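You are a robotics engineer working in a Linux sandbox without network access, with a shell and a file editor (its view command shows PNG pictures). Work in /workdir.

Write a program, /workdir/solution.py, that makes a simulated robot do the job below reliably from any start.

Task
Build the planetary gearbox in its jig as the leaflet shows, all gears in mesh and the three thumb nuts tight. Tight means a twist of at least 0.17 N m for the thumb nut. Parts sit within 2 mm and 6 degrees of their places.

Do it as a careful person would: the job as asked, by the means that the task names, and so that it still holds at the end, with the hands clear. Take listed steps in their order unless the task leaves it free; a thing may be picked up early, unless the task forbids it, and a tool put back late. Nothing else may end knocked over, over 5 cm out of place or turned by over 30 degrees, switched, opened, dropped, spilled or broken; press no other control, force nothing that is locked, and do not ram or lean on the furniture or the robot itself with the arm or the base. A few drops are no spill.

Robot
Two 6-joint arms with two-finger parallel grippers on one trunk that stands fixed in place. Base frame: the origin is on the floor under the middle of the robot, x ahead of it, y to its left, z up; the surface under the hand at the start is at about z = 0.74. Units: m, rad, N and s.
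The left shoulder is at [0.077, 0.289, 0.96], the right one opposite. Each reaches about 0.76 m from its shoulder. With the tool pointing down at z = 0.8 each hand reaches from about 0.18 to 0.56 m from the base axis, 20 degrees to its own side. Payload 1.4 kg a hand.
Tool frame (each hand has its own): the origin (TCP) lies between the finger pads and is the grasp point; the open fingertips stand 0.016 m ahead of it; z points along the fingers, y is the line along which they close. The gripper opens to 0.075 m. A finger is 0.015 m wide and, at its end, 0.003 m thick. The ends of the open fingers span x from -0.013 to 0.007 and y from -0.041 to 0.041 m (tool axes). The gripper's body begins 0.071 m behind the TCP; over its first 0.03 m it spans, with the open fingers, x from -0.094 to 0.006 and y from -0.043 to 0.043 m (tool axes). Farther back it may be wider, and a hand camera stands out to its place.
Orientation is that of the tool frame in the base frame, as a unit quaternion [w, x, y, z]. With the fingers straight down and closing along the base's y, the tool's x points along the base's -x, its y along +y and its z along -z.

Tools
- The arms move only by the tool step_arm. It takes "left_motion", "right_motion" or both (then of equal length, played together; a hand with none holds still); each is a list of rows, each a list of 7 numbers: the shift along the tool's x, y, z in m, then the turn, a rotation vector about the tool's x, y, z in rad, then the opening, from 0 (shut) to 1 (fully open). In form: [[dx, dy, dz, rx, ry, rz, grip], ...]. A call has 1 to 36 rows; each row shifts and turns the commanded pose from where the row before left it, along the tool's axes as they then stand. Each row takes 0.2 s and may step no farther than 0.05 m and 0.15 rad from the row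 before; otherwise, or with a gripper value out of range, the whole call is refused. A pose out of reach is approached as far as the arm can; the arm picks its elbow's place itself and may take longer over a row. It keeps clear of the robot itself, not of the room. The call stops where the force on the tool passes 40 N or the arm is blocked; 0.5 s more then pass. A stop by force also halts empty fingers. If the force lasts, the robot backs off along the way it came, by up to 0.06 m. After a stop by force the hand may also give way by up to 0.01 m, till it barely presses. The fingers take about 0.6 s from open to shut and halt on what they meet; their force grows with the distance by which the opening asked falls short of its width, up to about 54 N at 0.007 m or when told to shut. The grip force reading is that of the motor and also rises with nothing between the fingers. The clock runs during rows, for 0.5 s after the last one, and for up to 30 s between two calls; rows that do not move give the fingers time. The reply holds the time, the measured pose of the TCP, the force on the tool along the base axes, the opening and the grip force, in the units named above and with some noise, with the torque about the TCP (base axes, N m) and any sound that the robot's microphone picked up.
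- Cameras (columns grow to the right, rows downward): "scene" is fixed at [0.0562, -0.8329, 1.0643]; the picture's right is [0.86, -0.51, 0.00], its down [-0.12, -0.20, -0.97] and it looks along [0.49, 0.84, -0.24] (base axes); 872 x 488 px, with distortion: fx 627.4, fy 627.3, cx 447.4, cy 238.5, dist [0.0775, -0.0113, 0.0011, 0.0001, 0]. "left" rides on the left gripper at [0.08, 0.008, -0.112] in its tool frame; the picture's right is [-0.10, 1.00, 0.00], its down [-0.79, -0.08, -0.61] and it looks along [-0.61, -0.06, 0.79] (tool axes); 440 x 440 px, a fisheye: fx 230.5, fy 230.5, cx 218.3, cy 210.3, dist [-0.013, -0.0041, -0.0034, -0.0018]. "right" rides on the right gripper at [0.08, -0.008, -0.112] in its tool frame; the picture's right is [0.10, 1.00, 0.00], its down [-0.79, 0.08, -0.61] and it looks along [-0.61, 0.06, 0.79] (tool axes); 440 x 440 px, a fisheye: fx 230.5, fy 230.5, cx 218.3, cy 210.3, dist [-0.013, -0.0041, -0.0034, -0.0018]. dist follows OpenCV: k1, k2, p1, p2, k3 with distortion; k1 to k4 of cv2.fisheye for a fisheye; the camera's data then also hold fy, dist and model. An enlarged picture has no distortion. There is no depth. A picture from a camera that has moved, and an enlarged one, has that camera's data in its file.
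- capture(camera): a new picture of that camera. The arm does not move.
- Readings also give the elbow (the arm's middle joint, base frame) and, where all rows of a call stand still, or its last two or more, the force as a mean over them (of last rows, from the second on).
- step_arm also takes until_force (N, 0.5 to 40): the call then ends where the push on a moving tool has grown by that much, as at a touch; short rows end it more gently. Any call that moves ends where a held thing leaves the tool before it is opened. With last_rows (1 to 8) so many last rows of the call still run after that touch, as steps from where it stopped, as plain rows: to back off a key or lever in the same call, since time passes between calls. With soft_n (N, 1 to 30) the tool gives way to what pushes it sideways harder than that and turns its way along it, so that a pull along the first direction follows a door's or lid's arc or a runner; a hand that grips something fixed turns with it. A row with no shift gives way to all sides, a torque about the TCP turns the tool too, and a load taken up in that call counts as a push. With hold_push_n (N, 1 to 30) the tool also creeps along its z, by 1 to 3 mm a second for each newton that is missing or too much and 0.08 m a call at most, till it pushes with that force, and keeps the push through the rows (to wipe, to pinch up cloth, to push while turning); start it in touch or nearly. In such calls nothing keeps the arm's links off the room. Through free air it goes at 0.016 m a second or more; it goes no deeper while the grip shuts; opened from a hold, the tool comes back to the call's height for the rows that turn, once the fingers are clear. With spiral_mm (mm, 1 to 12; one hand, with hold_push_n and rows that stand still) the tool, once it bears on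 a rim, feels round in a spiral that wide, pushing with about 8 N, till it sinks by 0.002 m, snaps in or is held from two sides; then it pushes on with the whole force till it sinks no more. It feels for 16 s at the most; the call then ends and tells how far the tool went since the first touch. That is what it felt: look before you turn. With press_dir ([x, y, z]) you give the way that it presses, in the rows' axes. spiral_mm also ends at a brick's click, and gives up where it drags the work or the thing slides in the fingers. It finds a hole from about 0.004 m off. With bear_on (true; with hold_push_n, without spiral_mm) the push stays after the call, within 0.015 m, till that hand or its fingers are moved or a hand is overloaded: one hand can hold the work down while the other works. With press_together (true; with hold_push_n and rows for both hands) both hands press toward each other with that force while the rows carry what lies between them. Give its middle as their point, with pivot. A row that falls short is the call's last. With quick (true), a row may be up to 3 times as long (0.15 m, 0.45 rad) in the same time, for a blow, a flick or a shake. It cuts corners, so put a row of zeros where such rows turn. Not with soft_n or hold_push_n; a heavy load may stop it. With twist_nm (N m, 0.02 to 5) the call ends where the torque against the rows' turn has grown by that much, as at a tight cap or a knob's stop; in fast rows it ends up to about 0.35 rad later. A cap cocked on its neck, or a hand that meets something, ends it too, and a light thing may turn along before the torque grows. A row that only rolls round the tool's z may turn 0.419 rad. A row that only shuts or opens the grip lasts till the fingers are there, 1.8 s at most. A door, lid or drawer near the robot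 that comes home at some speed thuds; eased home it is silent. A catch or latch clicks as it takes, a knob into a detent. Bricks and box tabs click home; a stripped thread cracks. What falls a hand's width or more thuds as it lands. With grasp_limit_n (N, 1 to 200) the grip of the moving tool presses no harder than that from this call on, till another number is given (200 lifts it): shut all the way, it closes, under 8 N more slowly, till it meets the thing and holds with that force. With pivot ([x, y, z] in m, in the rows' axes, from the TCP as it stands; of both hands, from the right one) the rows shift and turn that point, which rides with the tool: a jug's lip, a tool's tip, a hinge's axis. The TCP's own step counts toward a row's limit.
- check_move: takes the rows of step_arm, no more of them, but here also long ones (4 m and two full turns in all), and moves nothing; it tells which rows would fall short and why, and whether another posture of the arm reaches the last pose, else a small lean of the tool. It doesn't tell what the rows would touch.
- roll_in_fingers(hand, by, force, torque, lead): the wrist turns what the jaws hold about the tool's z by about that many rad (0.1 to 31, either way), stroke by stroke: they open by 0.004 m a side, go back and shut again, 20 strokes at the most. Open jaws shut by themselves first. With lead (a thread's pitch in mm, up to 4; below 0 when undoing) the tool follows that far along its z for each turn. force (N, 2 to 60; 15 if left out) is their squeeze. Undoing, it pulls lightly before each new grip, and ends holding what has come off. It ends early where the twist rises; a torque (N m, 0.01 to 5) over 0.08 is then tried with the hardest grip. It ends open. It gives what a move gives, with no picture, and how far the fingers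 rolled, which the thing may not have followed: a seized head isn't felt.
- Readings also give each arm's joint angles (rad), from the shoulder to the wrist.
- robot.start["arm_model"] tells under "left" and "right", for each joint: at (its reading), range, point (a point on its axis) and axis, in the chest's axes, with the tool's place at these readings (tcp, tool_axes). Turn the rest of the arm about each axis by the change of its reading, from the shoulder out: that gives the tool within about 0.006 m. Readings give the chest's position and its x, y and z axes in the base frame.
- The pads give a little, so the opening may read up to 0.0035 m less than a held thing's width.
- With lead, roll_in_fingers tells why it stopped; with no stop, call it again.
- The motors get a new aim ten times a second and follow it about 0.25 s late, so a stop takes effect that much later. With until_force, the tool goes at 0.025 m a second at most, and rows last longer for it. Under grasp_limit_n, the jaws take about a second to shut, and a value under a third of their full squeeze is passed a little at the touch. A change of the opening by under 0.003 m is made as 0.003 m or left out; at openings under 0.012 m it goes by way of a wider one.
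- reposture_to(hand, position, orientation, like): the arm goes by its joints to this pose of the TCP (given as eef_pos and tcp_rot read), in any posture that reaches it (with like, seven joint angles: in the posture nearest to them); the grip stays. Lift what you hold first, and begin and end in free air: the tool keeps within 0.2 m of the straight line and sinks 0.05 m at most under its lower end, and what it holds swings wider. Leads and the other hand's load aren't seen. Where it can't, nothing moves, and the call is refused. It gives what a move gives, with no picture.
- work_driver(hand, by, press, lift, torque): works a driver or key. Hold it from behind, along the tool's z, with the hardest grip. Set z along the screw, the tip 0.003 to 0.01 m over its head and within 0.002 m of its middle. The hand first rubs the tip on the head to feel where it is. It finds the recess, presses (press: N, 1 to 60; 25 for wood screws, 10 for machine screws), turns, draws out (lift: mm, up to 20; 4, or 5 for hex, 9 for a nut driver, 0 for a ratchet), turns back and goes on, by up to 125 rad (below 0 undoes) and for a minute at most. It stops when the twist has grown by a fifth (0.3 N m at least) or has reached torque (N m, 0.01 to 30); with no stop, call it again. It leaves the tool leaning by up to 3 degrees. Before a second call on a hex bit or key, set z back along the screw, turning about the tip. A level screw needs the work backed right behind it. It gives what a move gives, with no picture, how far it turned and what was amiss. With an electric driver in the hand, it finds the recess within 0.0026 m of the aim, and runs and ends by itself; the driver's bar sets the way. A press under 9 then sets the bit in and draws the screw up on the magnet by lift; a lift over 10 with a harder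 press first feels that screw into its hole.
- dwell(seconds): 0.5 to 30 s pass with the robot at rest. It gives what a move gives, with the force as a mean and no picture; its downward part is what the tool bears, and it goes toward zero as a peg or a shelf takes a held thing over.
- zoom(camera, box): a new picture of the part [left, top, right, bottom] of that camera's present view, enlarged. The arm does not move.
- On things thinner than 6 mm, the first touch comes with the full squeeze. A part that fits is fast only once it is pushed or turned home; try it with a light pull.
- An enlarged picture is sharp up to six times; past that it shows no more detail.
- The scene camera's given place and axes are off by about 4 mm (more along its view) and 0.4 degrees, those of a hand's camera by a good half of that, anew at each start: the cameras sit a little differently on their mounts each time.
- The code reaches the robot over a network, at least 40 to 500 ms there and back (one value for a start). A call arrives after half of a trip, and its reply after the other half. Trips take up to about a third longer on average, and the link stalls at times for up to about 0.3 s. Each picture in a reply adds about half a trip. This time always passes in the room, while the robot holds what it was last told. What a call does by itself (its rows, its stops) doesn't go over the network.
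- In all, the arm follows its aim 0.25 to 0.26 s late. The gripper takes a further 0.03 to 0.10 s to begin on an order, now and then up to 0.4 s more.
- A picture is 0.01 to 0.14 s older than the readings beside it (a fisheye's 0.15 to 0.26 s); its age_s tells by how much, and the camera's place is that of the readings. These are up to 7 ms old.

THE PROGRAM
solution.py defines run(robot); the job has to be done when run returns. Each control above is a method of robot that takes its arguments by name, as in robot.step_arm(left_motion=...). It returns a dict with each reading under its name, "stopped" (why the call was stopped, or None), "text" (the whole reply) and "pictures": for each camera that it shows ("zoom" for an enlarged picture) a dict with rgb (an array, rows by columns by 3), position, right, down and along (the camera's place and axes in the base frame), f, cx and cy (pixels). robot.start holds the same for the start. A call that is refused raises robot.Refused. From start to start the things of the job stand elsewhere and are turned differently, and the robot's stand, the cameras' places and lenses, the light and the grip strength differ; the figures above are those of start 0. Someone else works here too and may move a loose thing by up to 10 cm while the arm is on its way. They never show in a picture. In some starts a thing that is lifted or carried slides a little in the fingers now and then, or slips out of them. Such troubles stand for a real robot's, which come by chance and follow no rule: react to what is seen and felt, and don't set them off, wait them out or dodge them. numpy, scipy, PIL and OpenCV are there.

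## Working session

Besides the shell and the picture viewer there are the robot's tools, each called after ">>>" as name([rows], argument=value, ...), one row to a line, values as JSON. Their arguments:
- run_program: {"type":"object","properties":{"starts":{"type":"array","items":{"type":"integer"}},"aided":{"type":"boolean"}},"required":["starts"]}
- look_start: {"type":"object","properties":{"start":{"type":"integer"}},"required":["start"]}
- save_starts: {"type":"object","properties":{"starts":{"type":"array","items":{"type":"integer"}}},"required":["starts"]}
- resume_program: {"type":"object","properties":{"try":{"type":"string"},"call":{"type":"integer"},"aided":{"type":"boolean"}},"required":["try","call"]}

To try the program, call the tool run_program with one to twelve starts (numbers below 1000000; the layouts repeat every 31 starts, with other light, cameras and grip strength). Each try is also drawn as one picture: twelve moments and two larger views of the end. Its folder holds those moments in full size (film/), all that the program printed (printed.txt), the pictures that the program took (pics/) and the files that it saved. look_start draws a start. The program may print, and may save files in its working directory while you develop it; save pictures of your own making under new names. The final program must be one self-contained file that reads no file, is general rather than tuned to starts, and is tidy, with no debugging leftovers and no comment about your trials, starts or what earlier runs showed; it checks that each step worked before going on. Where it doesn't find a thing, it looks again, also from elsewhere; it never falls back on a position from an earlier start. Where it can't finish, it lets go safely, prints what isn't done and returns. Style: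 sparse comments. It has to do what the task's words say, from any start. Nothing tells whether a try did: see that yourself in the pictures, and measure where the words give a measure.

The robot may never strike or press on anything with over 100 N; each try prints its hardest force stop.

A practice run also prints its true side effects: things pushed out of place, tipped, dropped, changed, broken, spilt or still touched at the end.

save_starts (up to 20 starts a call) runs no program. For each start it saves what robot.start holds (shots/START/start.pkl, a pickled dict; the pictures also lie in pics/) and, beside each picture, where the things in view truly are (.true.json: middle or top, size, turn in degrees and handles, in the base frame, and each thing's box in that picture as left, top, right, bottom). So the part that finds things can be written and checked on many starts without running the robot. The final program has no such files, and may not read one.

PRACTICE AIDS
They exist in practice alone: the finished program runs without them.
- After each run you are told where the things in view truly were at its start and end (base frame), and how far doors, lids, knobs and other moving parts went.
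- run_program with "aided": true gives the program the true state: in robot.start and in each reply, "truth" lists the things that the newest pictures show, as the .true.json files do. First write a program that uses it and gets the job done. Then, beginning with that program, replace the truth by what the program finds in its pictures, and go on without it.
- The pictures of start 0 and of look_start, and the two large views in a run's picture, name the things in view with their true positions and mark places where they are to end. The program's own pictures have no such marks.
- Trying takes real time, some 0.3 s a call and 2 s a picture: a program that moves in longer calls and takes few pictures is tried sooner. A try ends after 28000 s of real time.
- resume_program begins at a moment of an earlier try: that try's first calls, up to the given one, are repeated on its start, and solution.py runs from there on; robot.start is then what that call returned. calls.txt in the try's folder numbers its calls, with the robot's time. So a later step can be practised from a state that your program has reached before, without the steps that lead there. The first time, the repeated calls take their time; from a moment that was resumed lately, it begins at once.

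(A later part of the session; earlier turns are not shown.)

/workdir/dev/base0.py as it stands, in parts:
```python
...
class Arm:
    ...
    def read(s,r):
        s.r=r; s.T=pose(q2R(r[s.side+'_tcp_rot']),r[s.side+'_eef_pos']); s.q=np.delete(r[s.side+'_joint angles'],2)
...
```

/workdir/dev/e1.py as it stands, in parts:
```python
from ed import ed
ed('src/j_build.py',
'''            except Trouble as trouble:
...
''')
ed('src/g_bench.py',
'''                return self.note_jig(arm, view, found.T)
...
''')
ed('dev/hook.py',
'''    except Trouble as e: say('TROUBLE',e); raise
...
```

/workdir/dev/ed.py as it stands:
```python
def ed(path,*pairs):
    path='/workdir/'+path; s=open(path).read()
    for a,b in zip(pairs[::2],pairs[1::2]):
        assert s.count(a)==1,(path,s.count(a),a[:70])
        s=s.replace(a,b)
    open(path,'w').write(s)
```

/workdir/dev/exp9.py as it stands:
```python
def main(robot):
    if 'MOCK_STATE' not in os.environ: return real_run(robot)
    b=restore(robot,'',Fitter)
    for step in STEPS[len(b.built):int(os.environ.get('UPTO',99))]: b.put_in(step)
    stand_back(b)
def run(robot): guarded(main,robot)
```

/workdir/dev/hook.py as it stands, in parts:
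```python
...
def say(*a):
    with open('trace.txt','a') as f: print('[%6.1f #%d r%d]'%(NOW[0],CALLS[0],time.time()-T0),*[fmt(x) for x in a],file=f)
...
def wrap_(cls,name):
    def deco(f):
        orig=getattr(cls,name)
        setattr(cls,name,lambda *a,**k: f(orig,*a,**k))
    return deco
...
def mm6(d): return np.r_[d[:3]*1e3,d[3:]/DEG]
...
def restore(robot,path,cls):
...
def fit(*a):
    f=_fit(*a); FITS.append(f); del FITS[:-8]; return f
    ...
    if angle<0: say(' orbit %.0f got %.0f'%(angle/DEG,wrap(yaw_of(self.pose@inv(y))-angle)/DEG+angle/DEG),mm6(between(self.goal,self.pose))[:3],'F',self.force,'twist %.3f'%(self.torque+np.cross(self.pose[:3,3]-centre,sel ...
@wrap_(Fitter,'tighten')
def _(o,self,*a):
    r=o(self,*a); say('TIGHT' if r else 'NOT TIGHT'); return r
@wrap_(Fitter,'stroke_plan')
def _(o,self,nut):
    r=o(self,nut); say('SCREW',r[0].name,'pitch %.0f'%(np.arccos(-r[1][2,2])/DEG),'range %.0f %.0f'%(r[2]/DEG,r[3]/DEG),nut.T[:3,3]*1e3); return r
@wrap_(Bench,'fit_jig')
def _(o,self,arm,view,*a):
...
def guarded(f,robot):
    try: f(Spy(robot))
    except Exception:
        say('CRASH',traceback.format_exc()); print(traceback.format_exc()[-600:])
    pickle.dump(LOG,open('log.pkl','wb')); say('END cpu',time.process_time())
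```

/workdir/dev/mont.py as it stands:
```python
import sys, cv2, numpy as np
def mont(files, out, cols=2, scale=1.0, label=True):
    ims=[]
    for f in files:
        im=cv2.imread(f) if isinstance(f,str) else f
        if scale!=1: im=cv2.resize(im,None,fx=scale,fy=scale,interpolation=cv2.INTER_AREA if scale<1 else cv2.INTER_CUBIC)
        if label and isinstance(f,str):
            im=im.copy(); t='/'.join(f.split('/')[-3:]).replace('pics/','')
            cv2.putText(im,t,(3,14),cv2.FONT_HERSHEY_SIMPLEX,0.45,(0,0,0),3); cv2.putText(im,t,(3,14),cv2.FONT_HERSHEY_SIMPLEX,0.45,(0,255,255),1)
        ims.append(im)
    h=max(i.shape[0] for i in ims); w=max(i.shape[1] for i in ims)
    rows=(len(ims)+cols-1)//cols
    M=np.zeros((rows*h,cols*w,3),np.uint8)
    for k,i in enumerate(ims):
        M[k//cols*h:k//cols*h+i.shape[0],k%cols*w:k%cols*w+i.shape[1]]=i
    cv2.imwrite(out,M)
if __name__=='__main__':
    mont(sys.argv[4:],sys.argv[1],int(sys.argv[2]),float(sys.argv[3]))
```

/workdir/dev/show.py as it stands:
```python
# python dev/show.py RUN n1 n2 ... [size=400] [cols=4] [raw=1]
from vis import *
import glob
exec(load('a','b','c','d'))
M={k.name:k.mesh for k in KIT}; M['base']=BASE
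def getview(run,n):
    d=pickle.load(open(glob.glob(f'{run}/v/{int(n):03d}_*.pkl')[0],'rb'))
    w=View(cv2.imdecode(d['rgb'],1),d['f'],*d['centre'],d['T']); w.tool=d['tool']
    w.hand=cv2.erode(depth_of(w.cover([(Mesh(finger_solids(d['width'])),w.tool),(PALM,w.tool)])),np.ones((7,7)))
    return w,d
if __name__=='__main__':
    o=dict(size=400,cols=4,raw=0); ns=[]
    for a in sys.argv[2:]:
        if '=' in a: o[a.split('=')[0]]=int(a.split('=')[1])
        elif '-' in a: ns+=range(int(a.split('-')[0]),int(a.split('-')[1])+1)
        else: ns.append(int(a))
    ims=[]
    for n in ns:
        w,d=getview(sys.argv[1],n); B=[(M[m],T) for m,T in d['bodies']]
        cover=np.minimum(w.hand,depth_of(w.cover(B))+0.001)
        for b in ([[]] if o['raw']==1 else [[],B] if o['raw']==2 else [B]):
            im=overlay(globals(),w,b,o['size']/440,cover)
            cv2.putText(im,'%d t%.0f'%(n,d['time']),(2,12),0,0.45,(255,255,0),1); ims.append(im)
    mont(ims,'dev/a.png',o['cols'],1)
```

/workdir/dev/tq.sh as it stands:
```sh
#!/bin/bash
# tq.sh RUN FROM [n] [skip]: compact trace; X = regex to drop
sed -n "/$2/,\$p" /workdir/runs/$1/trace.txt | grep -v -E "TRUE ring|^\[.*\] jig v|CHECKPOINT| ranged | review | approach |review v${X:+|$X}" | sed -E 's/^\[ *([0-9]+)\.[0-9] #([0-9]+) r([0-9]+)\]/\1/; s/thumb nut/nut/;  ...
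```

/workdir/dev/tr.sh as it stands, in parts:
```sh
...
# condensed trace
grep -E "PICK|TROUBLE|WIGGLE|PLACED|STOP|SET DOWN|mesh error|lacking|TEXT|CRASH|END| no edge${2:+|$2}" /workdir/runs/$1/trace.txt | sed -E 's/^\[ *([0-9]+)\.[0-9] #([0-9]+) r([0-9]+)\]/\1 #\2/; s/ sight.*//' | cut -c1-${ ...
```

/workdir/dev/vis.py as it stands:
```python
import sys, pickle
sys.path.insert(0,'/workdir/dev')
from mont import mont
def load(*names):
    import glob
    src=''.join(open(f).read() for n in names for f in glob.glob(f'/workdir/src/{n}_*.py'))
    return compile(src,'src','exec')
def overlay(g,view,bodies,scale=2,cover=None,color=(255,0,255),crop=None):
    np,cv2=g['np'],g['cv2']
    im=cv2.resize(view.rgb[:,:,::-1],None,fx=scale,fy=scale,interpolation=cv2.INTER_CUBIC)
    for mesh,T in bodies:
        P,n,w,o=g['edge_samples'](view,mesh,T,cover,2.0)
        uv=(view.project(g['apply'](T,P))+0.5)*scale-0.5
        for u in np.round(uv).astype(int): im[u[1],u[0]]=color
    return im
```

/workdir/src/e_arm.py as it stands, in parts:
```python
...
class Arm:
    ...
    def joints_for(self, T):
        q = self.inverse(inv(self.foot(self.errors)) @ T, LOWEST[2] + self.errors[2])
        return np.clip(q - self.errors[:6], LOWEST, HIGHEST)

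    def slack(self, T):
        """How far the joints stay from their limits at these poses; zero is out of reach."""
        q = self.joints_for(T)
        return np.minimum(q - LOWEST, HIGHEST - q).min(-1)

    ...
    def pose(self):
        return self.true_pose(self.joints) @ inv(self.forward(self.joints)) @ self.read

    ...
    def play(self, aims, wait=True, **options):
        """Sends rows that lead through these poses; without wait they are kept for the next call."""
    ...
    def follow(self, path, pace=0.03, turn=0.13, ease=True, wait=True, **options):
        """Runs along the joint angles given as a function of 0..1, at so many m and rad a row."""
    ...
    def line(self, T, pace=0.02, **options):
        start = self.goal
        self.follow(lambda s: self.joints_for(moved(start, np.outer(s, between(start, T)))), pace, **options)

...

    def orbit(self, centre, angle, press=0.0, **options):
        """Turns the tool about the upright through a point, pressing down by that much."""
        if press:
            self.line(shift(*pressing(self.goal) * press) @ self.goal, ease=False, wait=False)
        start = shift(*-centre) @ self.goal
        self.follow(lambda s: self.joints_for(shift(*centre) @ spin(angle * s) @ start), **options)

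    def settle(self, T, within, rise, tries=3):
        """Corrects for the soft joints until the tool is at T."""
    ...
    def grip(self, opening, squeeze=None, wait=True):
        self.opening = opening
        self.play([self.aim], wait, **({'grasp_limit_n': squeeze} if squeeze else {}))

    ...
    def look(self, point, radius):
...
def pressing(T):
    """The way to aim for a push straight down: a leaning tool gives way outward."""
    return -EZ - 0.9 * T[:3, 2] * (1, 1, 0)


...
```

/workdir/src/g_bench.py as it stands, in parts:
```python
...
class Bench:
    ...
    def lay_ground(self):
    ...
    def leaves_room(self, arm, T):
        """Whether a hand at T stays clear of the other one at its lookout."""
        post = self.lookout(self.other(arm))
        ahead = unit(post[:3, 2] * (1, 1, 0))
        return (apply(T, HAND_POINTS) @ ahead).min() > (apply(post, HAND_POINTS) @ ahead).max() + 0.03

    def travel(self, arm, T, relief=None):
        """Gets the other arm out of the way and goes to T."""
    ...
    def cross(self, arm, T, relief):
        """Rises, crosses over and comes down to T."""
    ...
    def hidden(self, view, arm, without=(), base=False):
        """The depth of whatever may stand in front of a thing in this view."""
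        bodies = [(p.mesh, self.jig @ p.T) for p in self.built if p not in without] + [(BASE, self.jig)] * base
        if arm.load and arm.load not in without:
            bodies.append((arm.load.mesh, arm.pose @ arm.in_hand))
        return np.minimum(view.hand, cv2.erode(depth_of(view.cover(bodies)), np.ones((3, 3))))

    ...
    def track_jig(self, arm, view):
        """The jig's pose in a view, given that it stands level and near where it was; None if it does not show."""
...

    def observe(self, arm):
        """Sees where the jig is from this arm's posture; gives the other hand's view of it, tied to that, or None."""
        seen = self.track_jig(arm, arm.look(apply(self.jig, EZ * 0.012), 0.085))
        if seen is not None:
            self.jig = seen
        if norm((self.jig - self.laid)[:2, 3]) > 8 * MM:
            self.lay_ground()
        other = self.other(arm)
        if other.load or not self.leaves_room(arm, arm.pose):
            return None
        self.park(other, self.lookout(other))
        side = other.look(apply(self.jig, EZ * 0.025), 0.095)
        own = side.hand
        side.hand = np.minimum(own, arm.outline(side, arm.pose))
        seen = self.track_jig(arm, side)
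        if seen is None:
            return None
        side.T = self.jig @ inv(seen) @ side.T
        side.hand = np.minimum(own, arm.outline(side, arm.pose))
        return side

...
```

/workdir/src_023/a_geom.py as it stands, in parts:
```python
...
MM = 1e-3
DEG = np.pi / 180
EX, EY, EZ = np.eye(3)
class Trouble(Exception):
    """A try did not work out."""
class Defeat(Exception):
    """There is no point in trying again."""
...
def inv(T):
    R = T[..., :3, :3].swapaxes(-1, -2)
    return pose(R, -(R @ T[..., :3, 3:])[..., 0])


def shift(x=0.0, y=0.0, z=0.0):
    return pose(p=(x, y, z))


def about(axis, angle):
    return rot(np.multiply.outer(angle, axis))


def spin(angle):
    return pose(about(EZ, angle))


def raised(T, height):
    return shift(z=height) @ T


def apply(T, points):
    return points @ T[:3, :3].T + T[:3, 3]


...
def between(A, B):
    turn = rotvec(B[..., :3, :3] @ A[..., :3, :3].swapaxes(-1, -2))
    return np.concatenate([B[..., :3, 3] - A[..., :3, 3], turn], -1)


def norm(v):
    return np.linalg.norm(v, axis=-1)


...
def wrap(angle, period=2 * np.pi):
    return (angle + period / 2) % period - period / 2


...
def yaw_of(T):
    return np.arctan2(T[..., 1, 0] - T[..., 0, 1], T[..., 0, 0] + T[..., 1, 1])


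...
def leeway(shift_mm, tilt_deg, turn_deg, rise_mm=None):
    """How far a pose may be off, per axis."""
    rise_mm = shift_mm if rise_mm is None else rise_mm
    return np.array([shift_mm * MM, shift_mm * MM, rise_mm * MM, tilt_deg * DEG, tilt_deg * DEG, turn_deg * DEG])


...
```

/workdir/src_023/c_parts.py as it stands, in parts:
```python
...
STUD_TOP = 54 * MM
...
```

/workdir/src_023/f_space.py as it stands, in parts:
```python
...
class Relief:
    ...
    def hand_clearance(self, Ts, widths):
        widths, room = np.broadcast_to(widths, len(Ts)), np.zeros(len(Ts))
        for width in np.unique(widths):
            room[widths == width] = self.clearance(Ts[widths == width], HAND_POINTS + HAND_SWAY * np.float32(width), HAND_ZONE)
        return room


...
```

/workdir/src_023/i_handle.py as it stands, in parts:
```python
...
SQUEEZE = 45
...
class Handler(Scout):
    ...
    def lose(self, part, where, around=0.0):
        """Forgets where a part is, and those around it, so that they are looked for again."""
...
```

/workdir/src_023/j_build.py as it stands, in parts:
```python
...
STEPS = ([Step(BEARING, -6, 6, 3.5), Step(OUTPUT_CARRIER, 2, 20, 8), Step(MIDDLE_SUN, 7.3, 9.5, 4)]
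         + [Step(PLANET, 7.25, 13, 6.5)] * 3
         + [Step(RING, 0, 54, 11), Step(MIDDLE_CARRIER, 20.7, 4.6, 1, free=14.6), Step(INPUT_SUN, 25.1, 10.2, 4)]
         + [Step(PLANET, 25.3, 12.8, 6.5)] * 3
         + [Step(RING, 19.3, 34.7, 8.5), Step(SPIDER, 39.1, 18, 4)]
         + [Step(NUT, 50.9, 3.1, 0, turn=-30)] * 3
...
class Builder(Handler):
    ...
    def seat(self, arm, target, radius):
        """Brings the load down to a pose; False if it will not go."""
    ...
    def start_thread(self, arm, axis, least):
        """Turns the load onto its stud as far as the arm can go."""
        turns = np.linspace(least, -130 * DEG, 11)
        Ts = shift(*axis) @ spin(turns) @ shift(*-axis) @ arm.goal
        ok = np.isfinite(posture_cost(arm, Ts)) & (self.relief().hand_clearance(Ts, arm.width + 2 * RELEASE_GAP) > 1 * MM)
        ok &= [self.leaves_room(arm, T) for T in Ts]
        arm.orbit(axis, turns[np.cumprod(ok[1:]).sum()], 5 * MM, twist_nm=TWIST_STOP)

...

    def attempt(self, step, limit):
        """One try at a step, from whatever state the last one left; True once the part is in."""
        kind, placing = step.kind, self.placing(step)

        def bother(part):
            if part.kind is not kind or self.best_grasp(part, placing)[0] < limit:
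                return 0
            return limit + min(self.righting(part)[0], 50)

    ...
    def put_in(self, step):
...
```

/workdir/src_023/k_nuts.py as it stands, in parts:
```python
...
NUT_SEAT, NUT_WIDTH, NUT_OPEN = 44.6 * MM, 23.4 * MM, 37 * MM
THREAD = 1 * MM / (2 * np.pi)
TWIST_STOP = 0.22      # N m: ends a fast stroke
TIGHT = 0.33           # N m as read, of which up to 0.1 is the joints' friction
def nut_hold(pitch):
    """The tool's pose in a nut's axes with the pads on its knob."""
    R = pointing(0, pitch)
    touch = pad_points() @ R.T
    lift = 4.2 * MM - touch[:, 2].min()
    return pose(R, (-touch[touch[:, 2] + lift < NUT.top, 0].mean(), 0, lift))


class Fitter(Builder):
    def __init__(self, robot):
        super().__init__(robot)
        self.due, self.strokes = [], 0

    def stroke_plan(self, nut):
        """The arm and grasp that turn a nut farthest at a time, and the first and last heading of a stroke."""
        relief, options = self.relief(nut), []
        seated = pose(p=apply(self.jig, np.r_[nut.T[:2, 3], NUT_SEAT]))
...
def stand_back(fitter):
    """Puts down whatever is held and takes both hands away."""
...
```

```bash
cd /workdir/dev; python - <<'E'
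from ed import ed
s=open('/workdir/src/k_nuts.py').read()
a=s.index("class Fitter(Builder):"); b=s.index("    def attempt(self, step, limit):")
new='''class Stroke:
    """A hand's way round a nut. The arm's errors change with its posture, so the nut's place is kept for several headings."""

    def __init__(self, arm, hold, first, last, place):
        self.arm, self.hold, self.first, self.last, self.middle = arm, hold, first, last, (first + last) / 2
        self.marks, self.places = np.linspace(last, first, 4), np.tile(place, (4, 1))

    @property
    def heading(self):
        return self.middle + wrap(yaw_of(self.arm.goal @ inv(self.hold)) - self.middle)

    def axis(self, heading):
        return np.transpose([np.interp(heading, self.marks, values) for values in self.places.T])

    def tool(self, heading):
        return pose(about(EZ, heading), self.axis(heading)) @ self.hold

    def turn(self, to, **options):
        at = self.heading
        kept = inv(self.tool(at)) @ self.arm.goal
        self.arm.follow(lambda s: self.arm.joints_for(self.tool(at + (to - at) * s) @ kept), turn=0.145, **options)

    def tighten(self):
        """Turns the gripped nut in small steps until it is tight; False if it turns freely or the room runs out."""
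        arm, twists = self.arm, []
        while len(twists) < 24 and self.heading > self.last + 2.5 * DEG:
            self.turn(self.heading - 2.5 * DEG, ease=False)
            twists.append((arm.torque + np.cross(arm.pose[:3, 3] - self.axis(self.heading), arm.force))[2])
            if min(twists[-2:]) > TIGHT - 0.04 and np.mean(twists[-2:]) > TIGHT and len(twists) > 1:
                return True
            if len(twists) > 5 and np.mean(twists[-3:]) < 0.11:
                break
        return False

    def let_go(self):
        self.arm.grip(NUT_OPEN, wait=False)
        self.arm.line(raised(self.arm.goal, 0.03), 0.012)


class Fitter(Builder):
    def __init__(self, robot):
        super().__init__(robot)
        self.due, self.strokes = [], 0

    def best_stroke(self, nut):
        """The arm and grasp that turn a nut farthest at a time."""
        relief, options = self.relief(nut), []
        seated = pose(p=apply(self.jig, np.r_[nut.T[:2, 3], NUT_SEAT]))
        for arm, pitch in itertools.product(self.arms, np.arange(7, 57, 7) * DEG):
            headings = np.arctan2(*(seated[:3, 3] - arm.shoulder)[1::-1]) + np.arange(-104, 105, 4) * DEG
            Ts = seated @ spin(headings) @ nut_hold(pitch)
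            ok = (arm.slack(Ts) > 0.12) & (arm.slack(raised(Ts, 0.04)) > 0.04) & [self.leaves_room(arm, T) for T in Ts]
            ok[ok] = relief.hand_clearance(Ts[ok], NUT_OPEN + 4 * MM) > 1 * MM
            for low, high in np.flatnonzero(np.diff(np.r_[0, ok, 0])).reshape(-1, 2):
                first, last = headings[high - 1], headings[low]
                options.append((first - last - 1.5 * pitch + 0.2 * (arm is self.busy), arm, nut_hold(pitch), first, last))
        if not options:
            raise Trouble('a thumb nut is out of reach')
        return Stroke(*max(options, key=lambda o: o[0])[1:], (self.jig @ nut.T)[:3, 3])

    def gauge(self, arm, nut):
        """Sees how high a nut stands on its stud."""
        side = self.observe(arm)
        views = [arm.look(apply(self.jig, nut.middle), 0.022)] + [side] * bool(side)
        covers = [self.hidden(view, arm, [nut], base=True) for view in views]
        starts = [raised(self.jig @ nut.T, h * MM) @ spin(a * DEG) for h in (0.7, -0.7) for a in (0, 9, 17)]
        best = max((fit(views, nut.mesh, T, leeway(0.4, 1, 10, 1.5), (9, 5, 3), covers) for T in starts), key=lambda f: f.score)
        if best.score > 0.35:
            nut.T[2, 3] = np.clip((inv(self.jig) @ best.T)[2, 3], NUT_SEAT - 0.5 * MM, STUD_TOP - 3 * MM)
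        return best.score > 0.35

    def grip_nut(self, stroke, nut, heading):
        """Closes the fingers on a nut on its stud, and tells how high it stands over its seat."""
        arm = stroke.arm
        seen, height = any(self.gauge(arm, nut) for _ in range(3)), nut.T[2, 3] - NUT_SEAT
        if not (seen or self.locate(arm)):
            stroke.let_go()
            raise Trouble('the gearbox does not show in its jig')
        stroke.places += (self.jig @ nut.T)[:3, 3] - stroke.axis(heading)
        arm.line(stroke.tool(heading), 0.008, ease=False, until_force=15)
        arm.settle(stroke.tool(heading), 0.8 * MM, 1.2 * MM)
        arm.grip(0, SQUEEZE)
        if abs(arm.width - NUT_WIDTH) > 3 * MM:
            stroke.let_go()
            if height > 4.5 * MM and not seen:
                self.due = []
                self.lose(nut, stroke.axis(heading))
            raise Trouble('a thumb nut cannot be gripped')
        return height

    def screw(self, nut):
        """Runs a nut down stroke by stroke and tightens it."""
        stroke, down = self.best_stroke(nut), nut.T[2, 3] < NUT_SEAT + 1 * MM
        arm, start = stroke.arm, min(stroke.first, stroke.middle + 30 * DEG) if down else stroke.first
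        arm.opening = NUT_OPEN
        self.travel(arm, raised(stroke.tool(start), 0.018))
        for k in () if down else (2, 1, 0, 3):
            stroke.turn(stroke.marks[k])
            self.locate(arm)
            stroke.places[k] = (self.jig @ nut.T)[:3, 3]
        while self.strokes < 130:
            self.strokes += 1
            height = self.grip_nut(stroke, nut, start)
            if down and height < 2 * MM and stroke.tighten():
                return stroke.let_go()
            arm.press((4 if height > 5 * MM else 1.5) * MM)
            stroke.turn(stroke.last, ease=False, twist_nm=TWIST_STOP)
            nut.T[2, 3] -= 0.8 * THREAD * (start - stroke.heading)
            down = bool(arm.stopped) and height < 2.5 * MM
            start = min(stroke.first, max(stroke.heading, stroke.middle) + 30 * DEG) if down else stroke.first
            arm.grip(NUT_OPEN, wait=False)
            arm.line(stroke.tool(stroke.heading), ease=False, wait=False)
            stroke.turn(start)
        stroke.let_go()
        raise Defeat('a thumb nut does not get tight')

'''
open('/workdir/src/k_nuts.py','w').write(s[:a]+new+s[b:])
ed('src/e_arm.py','''    def orbit(self, centre, angle, press=0.0, **options):
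        """Turns the tool about the upright through a point, pressing down by that much."""
        if press:
            self.line(shift(*pressing(self.goal) * press) @ self.goal, ease=False, wait=False)
''','''    def press(self, depth):
        self.line(shift(*pressing(self.goal) * depth) @ self.goal, ease=False, wait=False)

    def orbit(self, centre, angle, **options):
        """Turns the tool about the upright through a point."""
''')
ed('src/j_build.py','''        arm.orbit(axis, turns[np.cumprod(ok[1:]).sum()], 5 * MM, twist_nm=TWIST_STOP)''','''        arm.press(5 * MM)
        arm.orbit(axis, turns[np.cumprod(ok[1:]).sum()], twist_nm=TWIST_STOP)''')
ed('src/g_bench.py','''    def observe(self, arm):
        """Sees where the jig is from this arm's posture; gives the other hand's view of it, tied to that, or None."""
        seen = self.track_jig(arm, arm.look(apply(self.jig, EZ * 0.012), 0.085))
        if seen is not None:
            self.jig = seen
        if norm((self.jig - self.laid)[:2, 3]) > 8 * MM:
            self.lay_ground()
        other = self.other(arm)
''','''    def locate(self, arm):
        """Sees where the jig is from this arm's posture; False if it does not show."""
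        seen = self.track_jig(arm, arm.look(apply(self.jig, EZ * 0.012), 0.085))
        if seen is not None:
            self.jig = seen
        if norm((self.jig - self.laid)[:2, 3]) > 8 * MM:
            self.lay_ground()
        return seen is not None

    def observe(self, arm):
        """Locates the jig and gives the other hand's view of it, tied to that, or None."""
        self.locate(arm)
        other = self.other(arm)
''')
ed('dev/hook.py','''@wrap_(Fitter,'tighten')
def _(o,self,*a):
    r=o(self,*a); say('TIGHT' if r else 'NOT TIGHT'); return r
@wrap_(Fitter,'stroke_plan')
def _(o,self,nut):
    r=o(self,nut); say('SCREW',r[0].name,'pitch %.0f'%(np.arccos(-r[1][2,2])/DEG),'range %.0f %.0f'%(r[2]/DEG,r[3]/DEG),nut.T[:3,3]*1e3); return r
''','''@wrap_(Stroke,'turn')
def _(o,self,to,**k):
    arm=self.arm; h=self.heading; o(self,to,**k)
    if to<h and arm.opening==0: say(' orbit %.0f got %.0f'%((to-h)/DEG,(self.heading-h)/DEG),mm6(between(self.tool(self.heading),arm.pose))[:3],'F',arm.force,'twist %.3f'%(arm.torque+np.cross(arm.pose[:3,3]-self.axis(self.heading),arm.force))[2],'w %.1f'%(arm.width*1e3),*(['drift',(self.places-self.places[3])[:3]*1e3] if not hasattr(self,'told') else [])); self.told=1
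@wrap_(Stroke,'tighten')
def _(o,self,*a):
    r=o(self,*a); say('TIGHT' if r else 'NOT TIGHT'); return r
@wrap_(Fitter,'best_stroke')
def _(o,self,nut):
    r=o(self,nut); say('SCREW',r.arm.name,'pitch %.0f'%(np.arccos(-r.hold[2,2])/DEG),'range %.0f %.0f'%(r.first/DEG,r.last/DEG),nut.T[:3,3]*1e3); return r
''')
E
cat > exp11.py <<'E'
def main(robot):
    b=restore(robot,'023_start0/state_15.pkl',Fitter)
    for step in STEPS[len(b.built):]: b.put_in(step)
    stand_back(b)
def run(robot): guarded(main,robot)
E
cd ..; dev/build.sh dev/hook.py dev/exp11.py; grep -n "def about" -A12 src/a_geom.py; grep -n "^def pose" -A10 src/a_geom.py
```

```text
ATTR? told
46:def about(axis, angle):
47-    return rot(np.multiply.outer(angle, axis))
48-
49-
50-def spin(angle):
51-    return pose(about(EZ, angle))
52-
53-
54-def raised(T, height):
55-    return shift(z=height) @ T
56-
57-
58-def apply(T, points):
31:def pose(R=np.eye(3), p=(0, 0, 0)):
32-    T = np.zeros(np.broadcast_shapes(np.shape(R)[:-2], np.shape(p)[:-1]) + (4, 4))
33-    T[..., :3, :3], T[..., :3, 3], T[..., 3, 3] = R, p, 1
34-    return T
35-
36-
37-def inv(T):
38-    R = T[..., :3, :3].swapaxes(-1, -2)
39-    return pose(R, -(R @ T[..., :3, 3:])[..., 0])
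40-
41-
```

>>> resume_program(try="023_start0", call=830, aided=true)

```text
start 0: the program ran to its end; ended at 1570 s after 247 calls; force stops 0; side effects: none; picture: runs/026_start0/film.png
truly, at the start (base frame, m): output bearing middle [0.363, -0.307, 0.758], turned -96.0 degrees; output carrier middle [0.615, -0.1, 0.772], turned 86.0 degrees; middle carrier middle [0.48, -0.227, 0.77], turned -110.0 degrees; middle sun gear middle [0.373, 0.047, 0.768], turned 140.0 degrees; input sun gear middle [0.388, -0.019, 0.77], turned 109.0 degrees; planet gear middle [0.445, 0.346, 0.746], turned -27.0 degrees; planet gear middle [0.505, 0.306, 0.76], turned 88.0 degrees; planet gear middle [0.397, 0.248, 0.76], turned 176.0 degrees; planet gear middle [0.384, 0.31, 0.76], turned 31.0 degrees; planet gear middle [0.454, 0.265, 0.76], turned 156.0 degrees; planet gear middle [0.435, 0.132, 0.76], turned 73.0 degrees; ring gear middle [0.61, 0.285, 0.764], turned 135.0 degrees; ring gear middle [0.556, 0.119, 0.764], turned -94.0 degrees; gearbox spider middle [0.563, -0.308, 0.767], turned -82.0 degrees; hand crank middle [0.409, -0.158, 0.768], turned 48.0 degrees; thumb nut middle [0.369, -0.39, 0.75], turned 114.0 degrees
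truly, at the end (base frame, m): output bearing middle [0.49, -0.03, 0.776], turned -128.0 degrees; output carrier middle [0.485, -0.03, 0.778], turned 90.0 degrees; middle carrier middle [0.494, -0.025, 0.806], turned -29.0 degrees; middle sun gear middle [0.491, -0.03, 0.799], turned 151.0 degrees; input sun gear middle [0.491, -0.03, 0.819], turned 64.0 degrees; planet gear middle [0.467, -0.03, 0.809], turned 12.0 degrees; planet gear middle [0.502, -0.051, 0.791], turned -15.0 degrees; planet gear middle [0.503, -0.05, 0.809], turned -166.0 degrees; planet gear middle [0.502, -0.009, 0.809], turned -136.0 degrees; planet gear middle [0.503, -0.009, 0.791], turned 135.0 degrees; ring gear middle [0.487, -0.023, 0.807], turned 30.0 degrees; ring gear middle [0.499, -0.03, 0.788], turned -90.0 degrees; gearbox spider middle [0.485, -0.018, 0.82], turned 30.0 degrees; hand crank middle [0.504, -0.029, 0.839], turned 3.0 degrees; thumb nut middle [0.543, -0.03, 0.83], turned -124.0 degrees; thumb nut middle [0.465, 0.015, 0.83], turned -102.0 degrees
```

```bash
cd /workdir; W=200 dev/tq.sh 026_start0 "=== STEP 16" 100 | grep -v "TRUE\| goal" | tail -n +8 | cut -c1-190
```

```text
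1236 held v10 nut edge 0.49 width 23.4 change [-0.6 0.2 0.6 0.5 -3.8 3.1]
1236 on course [-0.2 0.7 0.8 3.7 -2.0 -3.3]
1239 lower [-1.3 -0.6 0.5 3.7 -2.1 -3.3] -> [-0.4 0.4 0.8 0.5 -0.4 -0.0] F [-1.0 -1.2 -0.7]
1243 orbit -60 got -59 [1.7 -0.6 6.6] F [-5.6 -3.3 4.9] twist 0.033 w 23.4
1243 release tilt 1 lean 26
1245 id v13 nut OK edge 0.63 col 0.86 n 453 tilt 0 [52.5 0.3 57.7] low 828.3
1245 PLACED nut [-0.2 0.3 -0.0 0.2 0.0 -8.3]
1245 SCREW right pitch 35 range 96 -40 [52.0 0.0 50.9]
1265 NO JIG v18 edge 0.40 n 467 change None
1265 NUT v21 0.56 z 50.07 [-0.3 -0.4] tilt 0.4 jig [491.7 -41.3]
1276 orbit -136 got -136 [-2.9 1.4 -2.4] F [-2.8 -2.9 0.0] twist 0.083 w 23.7 drift [0.0 0.0 0.0 -1.3 -1.9 -0.3 -0.1 -2.2 0.3]
1281 NUT v24 0.16 z 49.97 [0.1 0.0] tilt 0.4 jig [493.0 -41.8]
1281 NUT v27 0.57 z 50.00 [-0.0 -0.2] tilt 0.4 jig [490.1 -43.1]
1290 orbit -136 got -136 [-2.0 3.2 -3.0] F [-5.9 -3.8 0.5] twist 0.121 w 23.7
1295 NUT v30 0.57 z 49.86 [0.1 -0.2] tilt 0.3 jig [489.7 -43.6]
1304 orbit -136 got -136 [-2.4 2.2 1.2] F [-5.5 -2.2 2.5] twist 0.054 w 23.6
1309 NUT v33 0.56 z 49.24 [-0.1 -0.3] tilt 0.4 jig [489.5 -43.3]
1319 orbit -136 got -136 [-3.7 2.8 -1.9] F [-3.8 -4.5 -4.1] twist 0.088 w 23.6
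1324 NUT v36 0.56 z 49.09 [0.1 -0.2] tilt 0.4 jig [489.3 -43.9]
1333 orbit -136 got -136 [-2.8 1.9 -1.8] F [-4.1 -3.4 0.0] twist 0.145 w 23.7
1338 NUT v39 0.58 z 48.42 [-0.1 -0.4] tilt 0.4 jig [489.2 -43.1]
1347 orbit -136 got -136 [-1.4 1.8 1.1] F [-4.7 -2.8 -0.5] twist 0.109 w 23.5
1352 NUT v42 0.54 z 48.30 [0.1 -0.2] tilt 0.3 jig [489.6 -43.5]
1363 orbit -136 got -136 [-2.4 3.3 -2.0] F [-4.6 -3.3 -3.8] twist 0.132 w 23.9
1368 NUT v45 0.49 z 48.66 [0.8 0.1] tilt 0.3 jig [488.9 -44.3]
1378 orbit -136 got -136 [-2.0 3.5 -1.3] F [-4.1 -4.1 0.0] twist 0.163 w 23.5
1383 NUT v48 0.59 z 47.55 [0.1 -0.2] tilt 0.5 jig [489.3 -43.6]
1390 orbit -136 got -136 [-2.5 1.6 -1.6] F [-5.9 -4.9 -3.5] twist 0.061 w 23.8
1396 NUT v51 0.57 z 47.23 [-0.0 -0.2] tilt 0.4 jig [489.3 -43.5]
1404 orbit -136 got -136 [-1.7 1.2 0.4] F [-3.9 -2.8 1.3] twist 0.073 w 23.4
1410 NUT v54 0.51 z 47.01 [-0.2 -0.3] tilt 0.3 jig [489.7 -43.7]
1417 orbit -136 got -136 [-2.9 1.6 -0.8] F [-5.6 -1.7 0.7] twist 0.100 w 23.8
1422 NUT v57 0.54 z 46.37 [0.1 -0.1] tilt 0.5 jig [489.4 -43.6]
1431 orbit -136 got -136 [-2.0 2.0 -1.0] F [2.6 4.4 3.1] twist -0.000 w 23.5
1436 NUT v60 0.56 z 46.09 [0.1 -0.2] tilt 0.3 jig [489.1 -43.0]
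1443 orbit -136 got -136 [-2.5 1.6 -2.8] F [-5.3 -3.2 -0.7] twist 0.067 w 23.9
1449 NUT v63 0.57 z 45.57 [-0.1 -0.2] tilt 0.5 jig [489.5 -43.4]
1459 orbit -136 got -136 [-2.5 0.8 -0.9] F [-5.3 -4.2 -0.5] twist 0.109 w 23.5
1464 NUT v66 0.54 z 44.89 [0.1 -0.2] tilt 0.3 jig [488.6 -42.7]
1473 orbit -136 got -136 [-2.1 1.5 -0.5] F [-4.3 -3.9 0.3] twist 0.094 w 23.7
1478 NUT v69 0.49 z 43.92 [-0.5 -0.3] tilt 0.4 jig [489.7 -43.4]
1486 STOP r12 the torque grew by the amount 
1486 orbit -136 got -81 [-1.7 1.9 1.3] F [1.0 0.6 1.7] twist -0.065 w 23.4
1489 NUT v72 0.50 z 45.15 [-0.2 0.1] tilt 0.6 jig [486.7 -44.3]
1496 orbit -2 got -2 [-1.6 1.2 -0.1] F [-1.7 -0.8 0.0] twist 0.208 w 23.6
1496 orbit -2 got -2 [-1.4 1.1 -0.0] F [2.3 1.4 0.0] twist 0.211 w 23.6
1497 orbit -2 got -3 [-0.8 0.6 0.2] F [1.9 0.1 0.4] twist 0.286 w 23.6
1498 orbit -2 got -2 [-0.8 0.5 -0.0] F [2.4 1.1 2.4] twist 0.233 w 23.5
1499 orbit -2 got -2 [-0.6 1.0 -0.1] F [0.9 -0.6 -0.8] twist 0.245 w 23.5
1500 orbit -2 got -2 [-0.8 1.5 0.6] F [3.9 1.3 0.0] twist 0.372 w 23.5
1501 orbit -2 got -2 [-0.6 1.2 0.3] F [2.9 2.2 0.0] twist 0.296 w 23.5
1501 TIGHT
1503 SCREW right pitch 14 range 129 -55 [-26.0 45.0 44.3]
1506 NUT v75 0.59 z 44.93 [-0.1 0.1] tilt 0.2 jig [486.2 -42.0]
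1513 orbit -2 got -2 [-0.4 -0.8 -0.3] F [5.3 3.6 1.2] twist 0.331 w 23.4 drift [0.0 0.0 0.0 0.0 0.0 0.0 0.0 0.0 0.0]
1514 orbit -2 got -2 [-0.2 -1.0 -0.6] F [4.2 1.8 1.8] twist 0.311 w 23.4
1515 orbit -2 got -2 [0.3 -1.3 -0.6] F [2.5 1.3 2.4] twist 0.377 w 23.4
1515 TIGHT
1517 SCREW right pitch 7 range 132 -76 [-26.0 -45.0 44.3]
1519 NUT v78 0.53 z 44.27 [-0.1 0.0] tilt 0.2 jig [485.7 -43.3]
1524 orbit -2 got -2 [0.2 -0.2 1.0] F [0.5 -0.7 1.2] twist 0.281 w 23.3 drift [0.0 0.0 0.0 0.0 0.0 0.0 0.0 0.0 0.0]
1525 orbit -2 got -2 [0.5 -1.0 0.6] F [0.3 0.5 1.5] twist 0.360 w 23.3
1526 orbit -2 got -2 [0.5 -0.7 0.7] F [-3.0 -2.4 0.8] twist 0.386 w 23.3
1526 TIGHT
1528 === STEP 17 crank
1528 PICK crank right lean 12 in part 14 tilt 2 w 21.00 slack 0.85
1531 id v79 crank OK edge 0.55 col 0.85 n 409 tilt 0 [-80.9 -127.6 -13.8] low 754.3
1531 NOT PICKED width 51.3 [-3.8 4.0 23.2 -1.6 1.9 -12.2] [1.8 1.2 -0.5]
1531 PICK crank right lean 14 in part 14 tilt 0 w 21.00 slack 0.83
1535 id v80 crank OK edge 0.58 col 0.89 n 379 tilt 1 [-80.8 -127.9 -13.6] low 754.4
1540 lower [0.2 -0.4 20.1 0.0 0.1 0.2] -> [-0.4 0.3 0.0 -0.1 0.1 0.3] F [-0.8 -0.4 1.5]
1541 picked width 19.5 [-1.1 -0.6 -1.2 -0.2 -0.0 0.2] [0.3 1.1 1.6]
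1546 held v84 crank edge 0.53 width 19.5 change [0.2 0.2 -0.2 -0.2 -0.6 -1.5]
1555 lower [-0.8 -0.4 10.8 -0.3 0.4 -0.1] -> [-1.0 0.8 -0.2 -0.1 0.4 -0.2] F [-3.0 -1.9 2.1]
1555 held v89 crank edge 0.47 width 19.5 change [-0.2 0.1 0.1 -0.0 0.5 0.3]
1555 on course [-0.1 0.5 0.3 -0.1 0.8 -0.5]
```

```bash
cd /workdir; cat > dev/creep.py <<'E'
from vis import *
import glob, sys
exec(load('a','b','c','d','e'))
np.set_printoptions(precision=2,suppress=True,linewidth=200)
r=sys.argv[1]; prev=None
L=pickle.load(open(f'runs/{r}/log.pkl','rb'))
for f in sorted(glob.glob(f'runs/{r}/v/*.pkl'))[int(sys.argv[2]):int(sys.argv[3])]:
    d=pickle.load(open(f,'rb'))
    if d['arm']!='right': continue
    e=between(prev['tool'],d['tool']) if prev else np.zeros(6)
    print(f.split('/')[-1][:-4],d['time'],'tool',d['tool'][:3,3]*1e3,'step',e[:3]*1e3,e[3:]/DEG,'body',d['bodies'][0][1][:3,3]*1e3); prev=d
E
OMP_NUM_THREADS=1 python dev/creep.py 026_start0 13 48; OMP_NUM_THREADS=1 python dev/show.py runs/026_start0 18 19 22 25 size=380 cols=4
```

```text
015_jig 1255.0 tool [533.52 -49.5  867.39] step [0. 0. 0.] [0. 0. 0.] body [486.55 -41.35 777.94]
016_jig 1257.7 tool [532.61 -44.31 871.61] step [-0.91  5.18  4.23] [  0.58  -0.54 -45.47] body [485.72 -41.15 776.94]
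017_jig 1260.5 tool [534.61 -40.76 872.49] step [1.99 3.55 0.88] [  0.64   0.36 -45.53] body [486.62 -39.47 777.67]
018_jig 1265.4 tool [543.74 -46.83 873.09] step [ 9.14 -6.07  0.6 ] [ -1.88  -0.44 135.55] body [499.08 -36.11 784.69]
019_jig 1265.4 tool [544.29 -46.68 874.24] step [0.55 0.15 1.15] [ 0.07 -0.19  0.  ] body [491.67 -41.28 778.75]
021_nut 1265.4 tool [544.2  -46.71 874.15] step [-0.09 -0.03 -0.09] [0. 0. 0.] body [543.46 -43.04 828.74]
022_jig 1281.8 tool [545.16 -47.71 850.25] step [  0.96  -1.   -23.9 ] [ 0.27  0.81 -0.02] body [492.98 -41.76 779.94]
024_nut 1281.8 tool [545.06 -47.77 850.2 ] step [-0.1  -0.06 -0.05] [ 0.   -0.01 -0.  ] body [544.9  -43.33 830.05]
025_jig 1281.8 tool [544.98 -47.82 850.15] step [-0.08 -0.05 -0.04] [ 0. -0.  0.] body [490.11 -43.15 777.65]
027_nut 1281.8 tool [544.91 -47.85 850.11] step [-0.06 -0.04 -0.04] [ 0. -0.  0.] body [542.23 -44.86 827.47]
028_jig 1295.7 tool [542.82 -51.08 847.14] step [-2.1  -3.23 -2.97] [-0.2   0.42  0.02] body [489.71 -43.6  777.93]
030_nut 1295.7 tool [542.85 -51.05 847.17] step [0.03 0.04 0.03] [ 0. -0.  0.] body [541.87 -45.39 827.64]
031_jig 1309.2 tool [542.18 -51.11 850.03] step [-0.68 -0.06  2.86] [ 0.01 -0.2   0.27] body [489.51 -43.26 777.69]
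033_nut 1309.2 tool [542.21 -51.11 850.15] step [0.03 0.   0.12] [ 0.   -0.01  0.  ] body [541.55 -45.08 826.76]
034_jig 1324.7 tool [543.11 -49.66 847.13] step [ 0.9   1.44 -3.03] [ 0.18 -0.23 -0.41] body [489.25 -43.93 777.4 ]
036_nut 1324.7 tool [543.14 -49.64 847.14] step [0.03 0.02 0.01] [ 0.   -0.01  0.  ] body [541.51 -45.7  826.29]
037_jig 1338.3 tool [542.1  -50.66 847.59] step [-1.04 -1.01  0.45] [-0.49  0.19  0.43] body [489.15 -43.14 777.65]
039_nut 1338.3 tool [542.24 -50.66 847.6 ] step [0.13 0.   0.01] [ 0.   -0.01 -0.  ] body [541.21 -45.01 825.9 ]
040_jig 1352.8 tool [541.8  -49.2  846.56] step [-0.44  1.46 -1.04] [ 0.34  0.27 -0.3 ] body [489.6  -43.46 778.1 ]
042_nut 1352.8 tool [541.9  -49.21 846.57] step [ 0.1  -0.01  0.01] [ 0.   -0.01  0.  ] body [541.86 -45.23 826.22]
043_jig 1368.2 tool [540.83 -51.46 844.26] step [-1.07 -2.25 -2.31] [-0.29  0.34  0.12] body [488.91 -44.3  778.07]
045_nut 1368.2 tool [540.76 -51.45 844.18] step [-0.07  0.01 -0.08] [-0.    0.02 -0.01] body [541.83 -45.77 826.55]
046_jig 1383.2 tool [543.36 -49.98 849.87] step [2.59 1.47 5.68] [ 0.21 -1.11  0.03] body [489.31 -43.59 777.67]
048_nut 1383.2 tool [543.38 -49.98 849.87] step [ 0.02 -0.    0.  ] [ 0.   -0.01  0.  ] body [541.54 -45.41 825.02]
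```

View /workdir/dev/a.png

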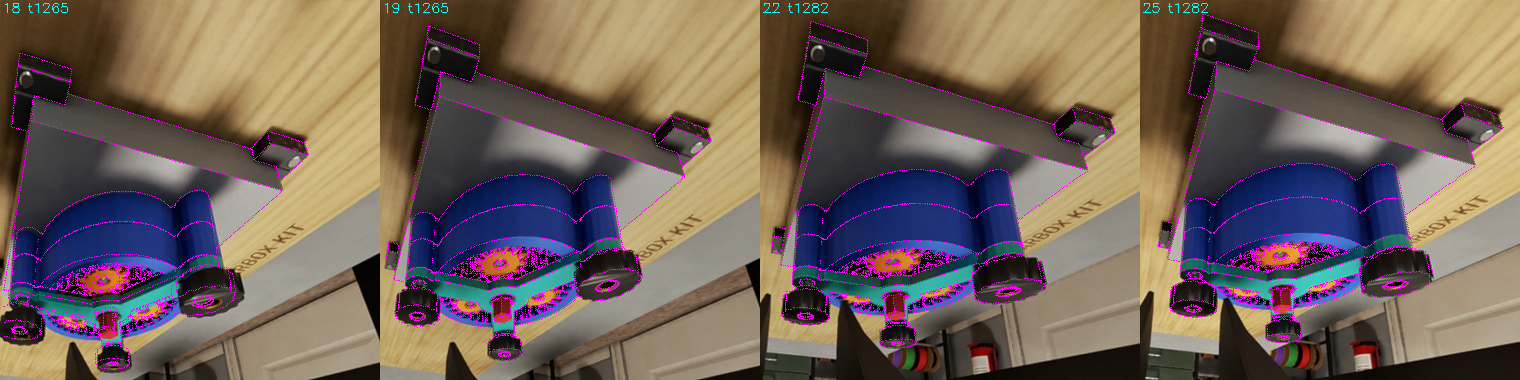

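```bash
cd /workdir; cat runs/023_start*/trace.txt | grep -E "ranged v[0-9]+ by" | sed -E 's/.*by ([-0-9.]+) edge.*miss ([-0-9.]+).*/\1 \2/' | python -c "
import sys,numpy as np
a=np.abs(np.loadtxt(sys.stdin)); print(len(a)); print('by',np.percentile(a[:,0],[50,75,90,95,99,100])); print('miss',np.percentile(a[:,1],[50,75,90,95,99,100]))"
cat runs/023_start*/trace.txt | grep -E "NUT v" | sed -E 's/.*z [0-9.]+ \[([^]]*)\].*/\1/' | python -c "
import sys,numpy as np
a=np.linalg.norm(np.loadtxt(sys.stdin),axis=1); print(len(a)); print('nut lateral',np.percentile(a,[50,75,90,95,99,100]))"
for s in 0 4 5 7 12 13 14 15 16 17 21 24; do echo -n "$s: "; awk 'NR>1{d=$2-p; if($3=="zoom"&&q=="zoom"){s+=d;n++}} {p=$2;q=$3} END{printf "%.2f  ", s/n}' runs/023_start$s/calls.txt; grep -E "ranged v[0-9]+ by" runs/023_start$s/trace.txt | sed -E 's/.*miss ([-0-9.]+).*/\1/' | python -c "
import sys,numpy as np
a=np.abs(np.loadtxt(sys.stdin)); print(np.percentile(a,[50,90,100]))"; done
```

```text
628
by [0.6   1.1   1.4   1.565 2.646 4.2  ]
miss [0.1 0.3 0.4 0.5 1.  1.4]
599
nut lateral [0.2236068  0.31622777 0.50990195 0.70211103 0.98488578 1.08166538]
0: [0.1 0.3 1.4]
4: [0.2 0.4 0.6]
5: [0.2  0.45 1.4 ]
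7: [0.1 0.3 0.4]
12: [0.2  0.41 1.2 ]
13: [0.1  0.36 1.1 ]
14: [0.1 0.4 0.5]
15: [0.2 0.4 0.8]
16: [0.2  0.56 0.8 ]
17: [0.1 0.2 0.7]
21: [0.1 0.4 1. ]
24: [0.2  0.39 0.5 ]awk: cmd. line:1: (FILENAME=runs/023_start0/calls.txt FNR=1121) fatal: division by zero attempted
awk: cmd. line:1: (FILENAME=runs/023_start4/calls.txt FNR=982) fatal: division by zero attempted
awk: cmd. line:1: (FILENAME=runs/023_start5/calls.txt FNR=1427) fatal: division by zero attempted
awk: cmd. line:1: (FILENAME=runs/023_start7/calls.txt FNR=1083) fatal: division by zero attempted
awk: cmd. line:1: (FILENAME=runs/023_start12/calls.txt FNR=1094) fatal: division by zero attempted
awk: cmd. line:1: (FILENAME=runs/023_start13/calls.txt FNR=1219) fatal: division by zero attempted
awk: cmd. line:1: (FILENAME=runs/023_start14/calls.txt FNR=1042) fatal: division by zero attempted
awk: cmd. line:1: (FILENAME=runs/023_start15/calls.txt FNR=1300) fatal: division by zero attempted
awk: cmd. line:1: (FILENAME=runs/023_start16/calls.txt FNR=1093) fatal: division by zero attempted
awk: cmd. line:1: (FILENAME=runs/023_start17/calls.txt FNR=1041) fatal: division by zero attempted
awk: cmd. line:1: (FILENAME=runs/023_start21/calls.txt FNR=1097) fatal: division by zero attempted
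awk: cmd. line:1: (FILENAME=runs/023_start24/calls.txt FNR=1227) fatal: division by zero attempted
```

```bash
cd /workdir/dev; python - <<'E'
from ed import ed
ed('src/k_nuts.py','''    def tighten(self):
''','''    def go_to(self, heading):
        """Turns the open hand, and waits for the arm to be still enough for a picture."""
        self.turn(heading, wait=False)
        self.arm.play([self.arm.aim] * 4)

    def tighten(self):
''','''            stroke.turn(stroke.marks[k])
''','''            stroke.go_to(stroke.marks[k])
''','''            stroke.turn(start)
''','''            stroke.go_to(start)
''')
ed('dev/hook.py',"if to<h and arm.opening==0:","if to<h and arm.opening==0 and not arm.pending:")
E
cd ..; dev/build.sh dev/hook.py dev/exp9.py
```

```text
ATTR? told
```

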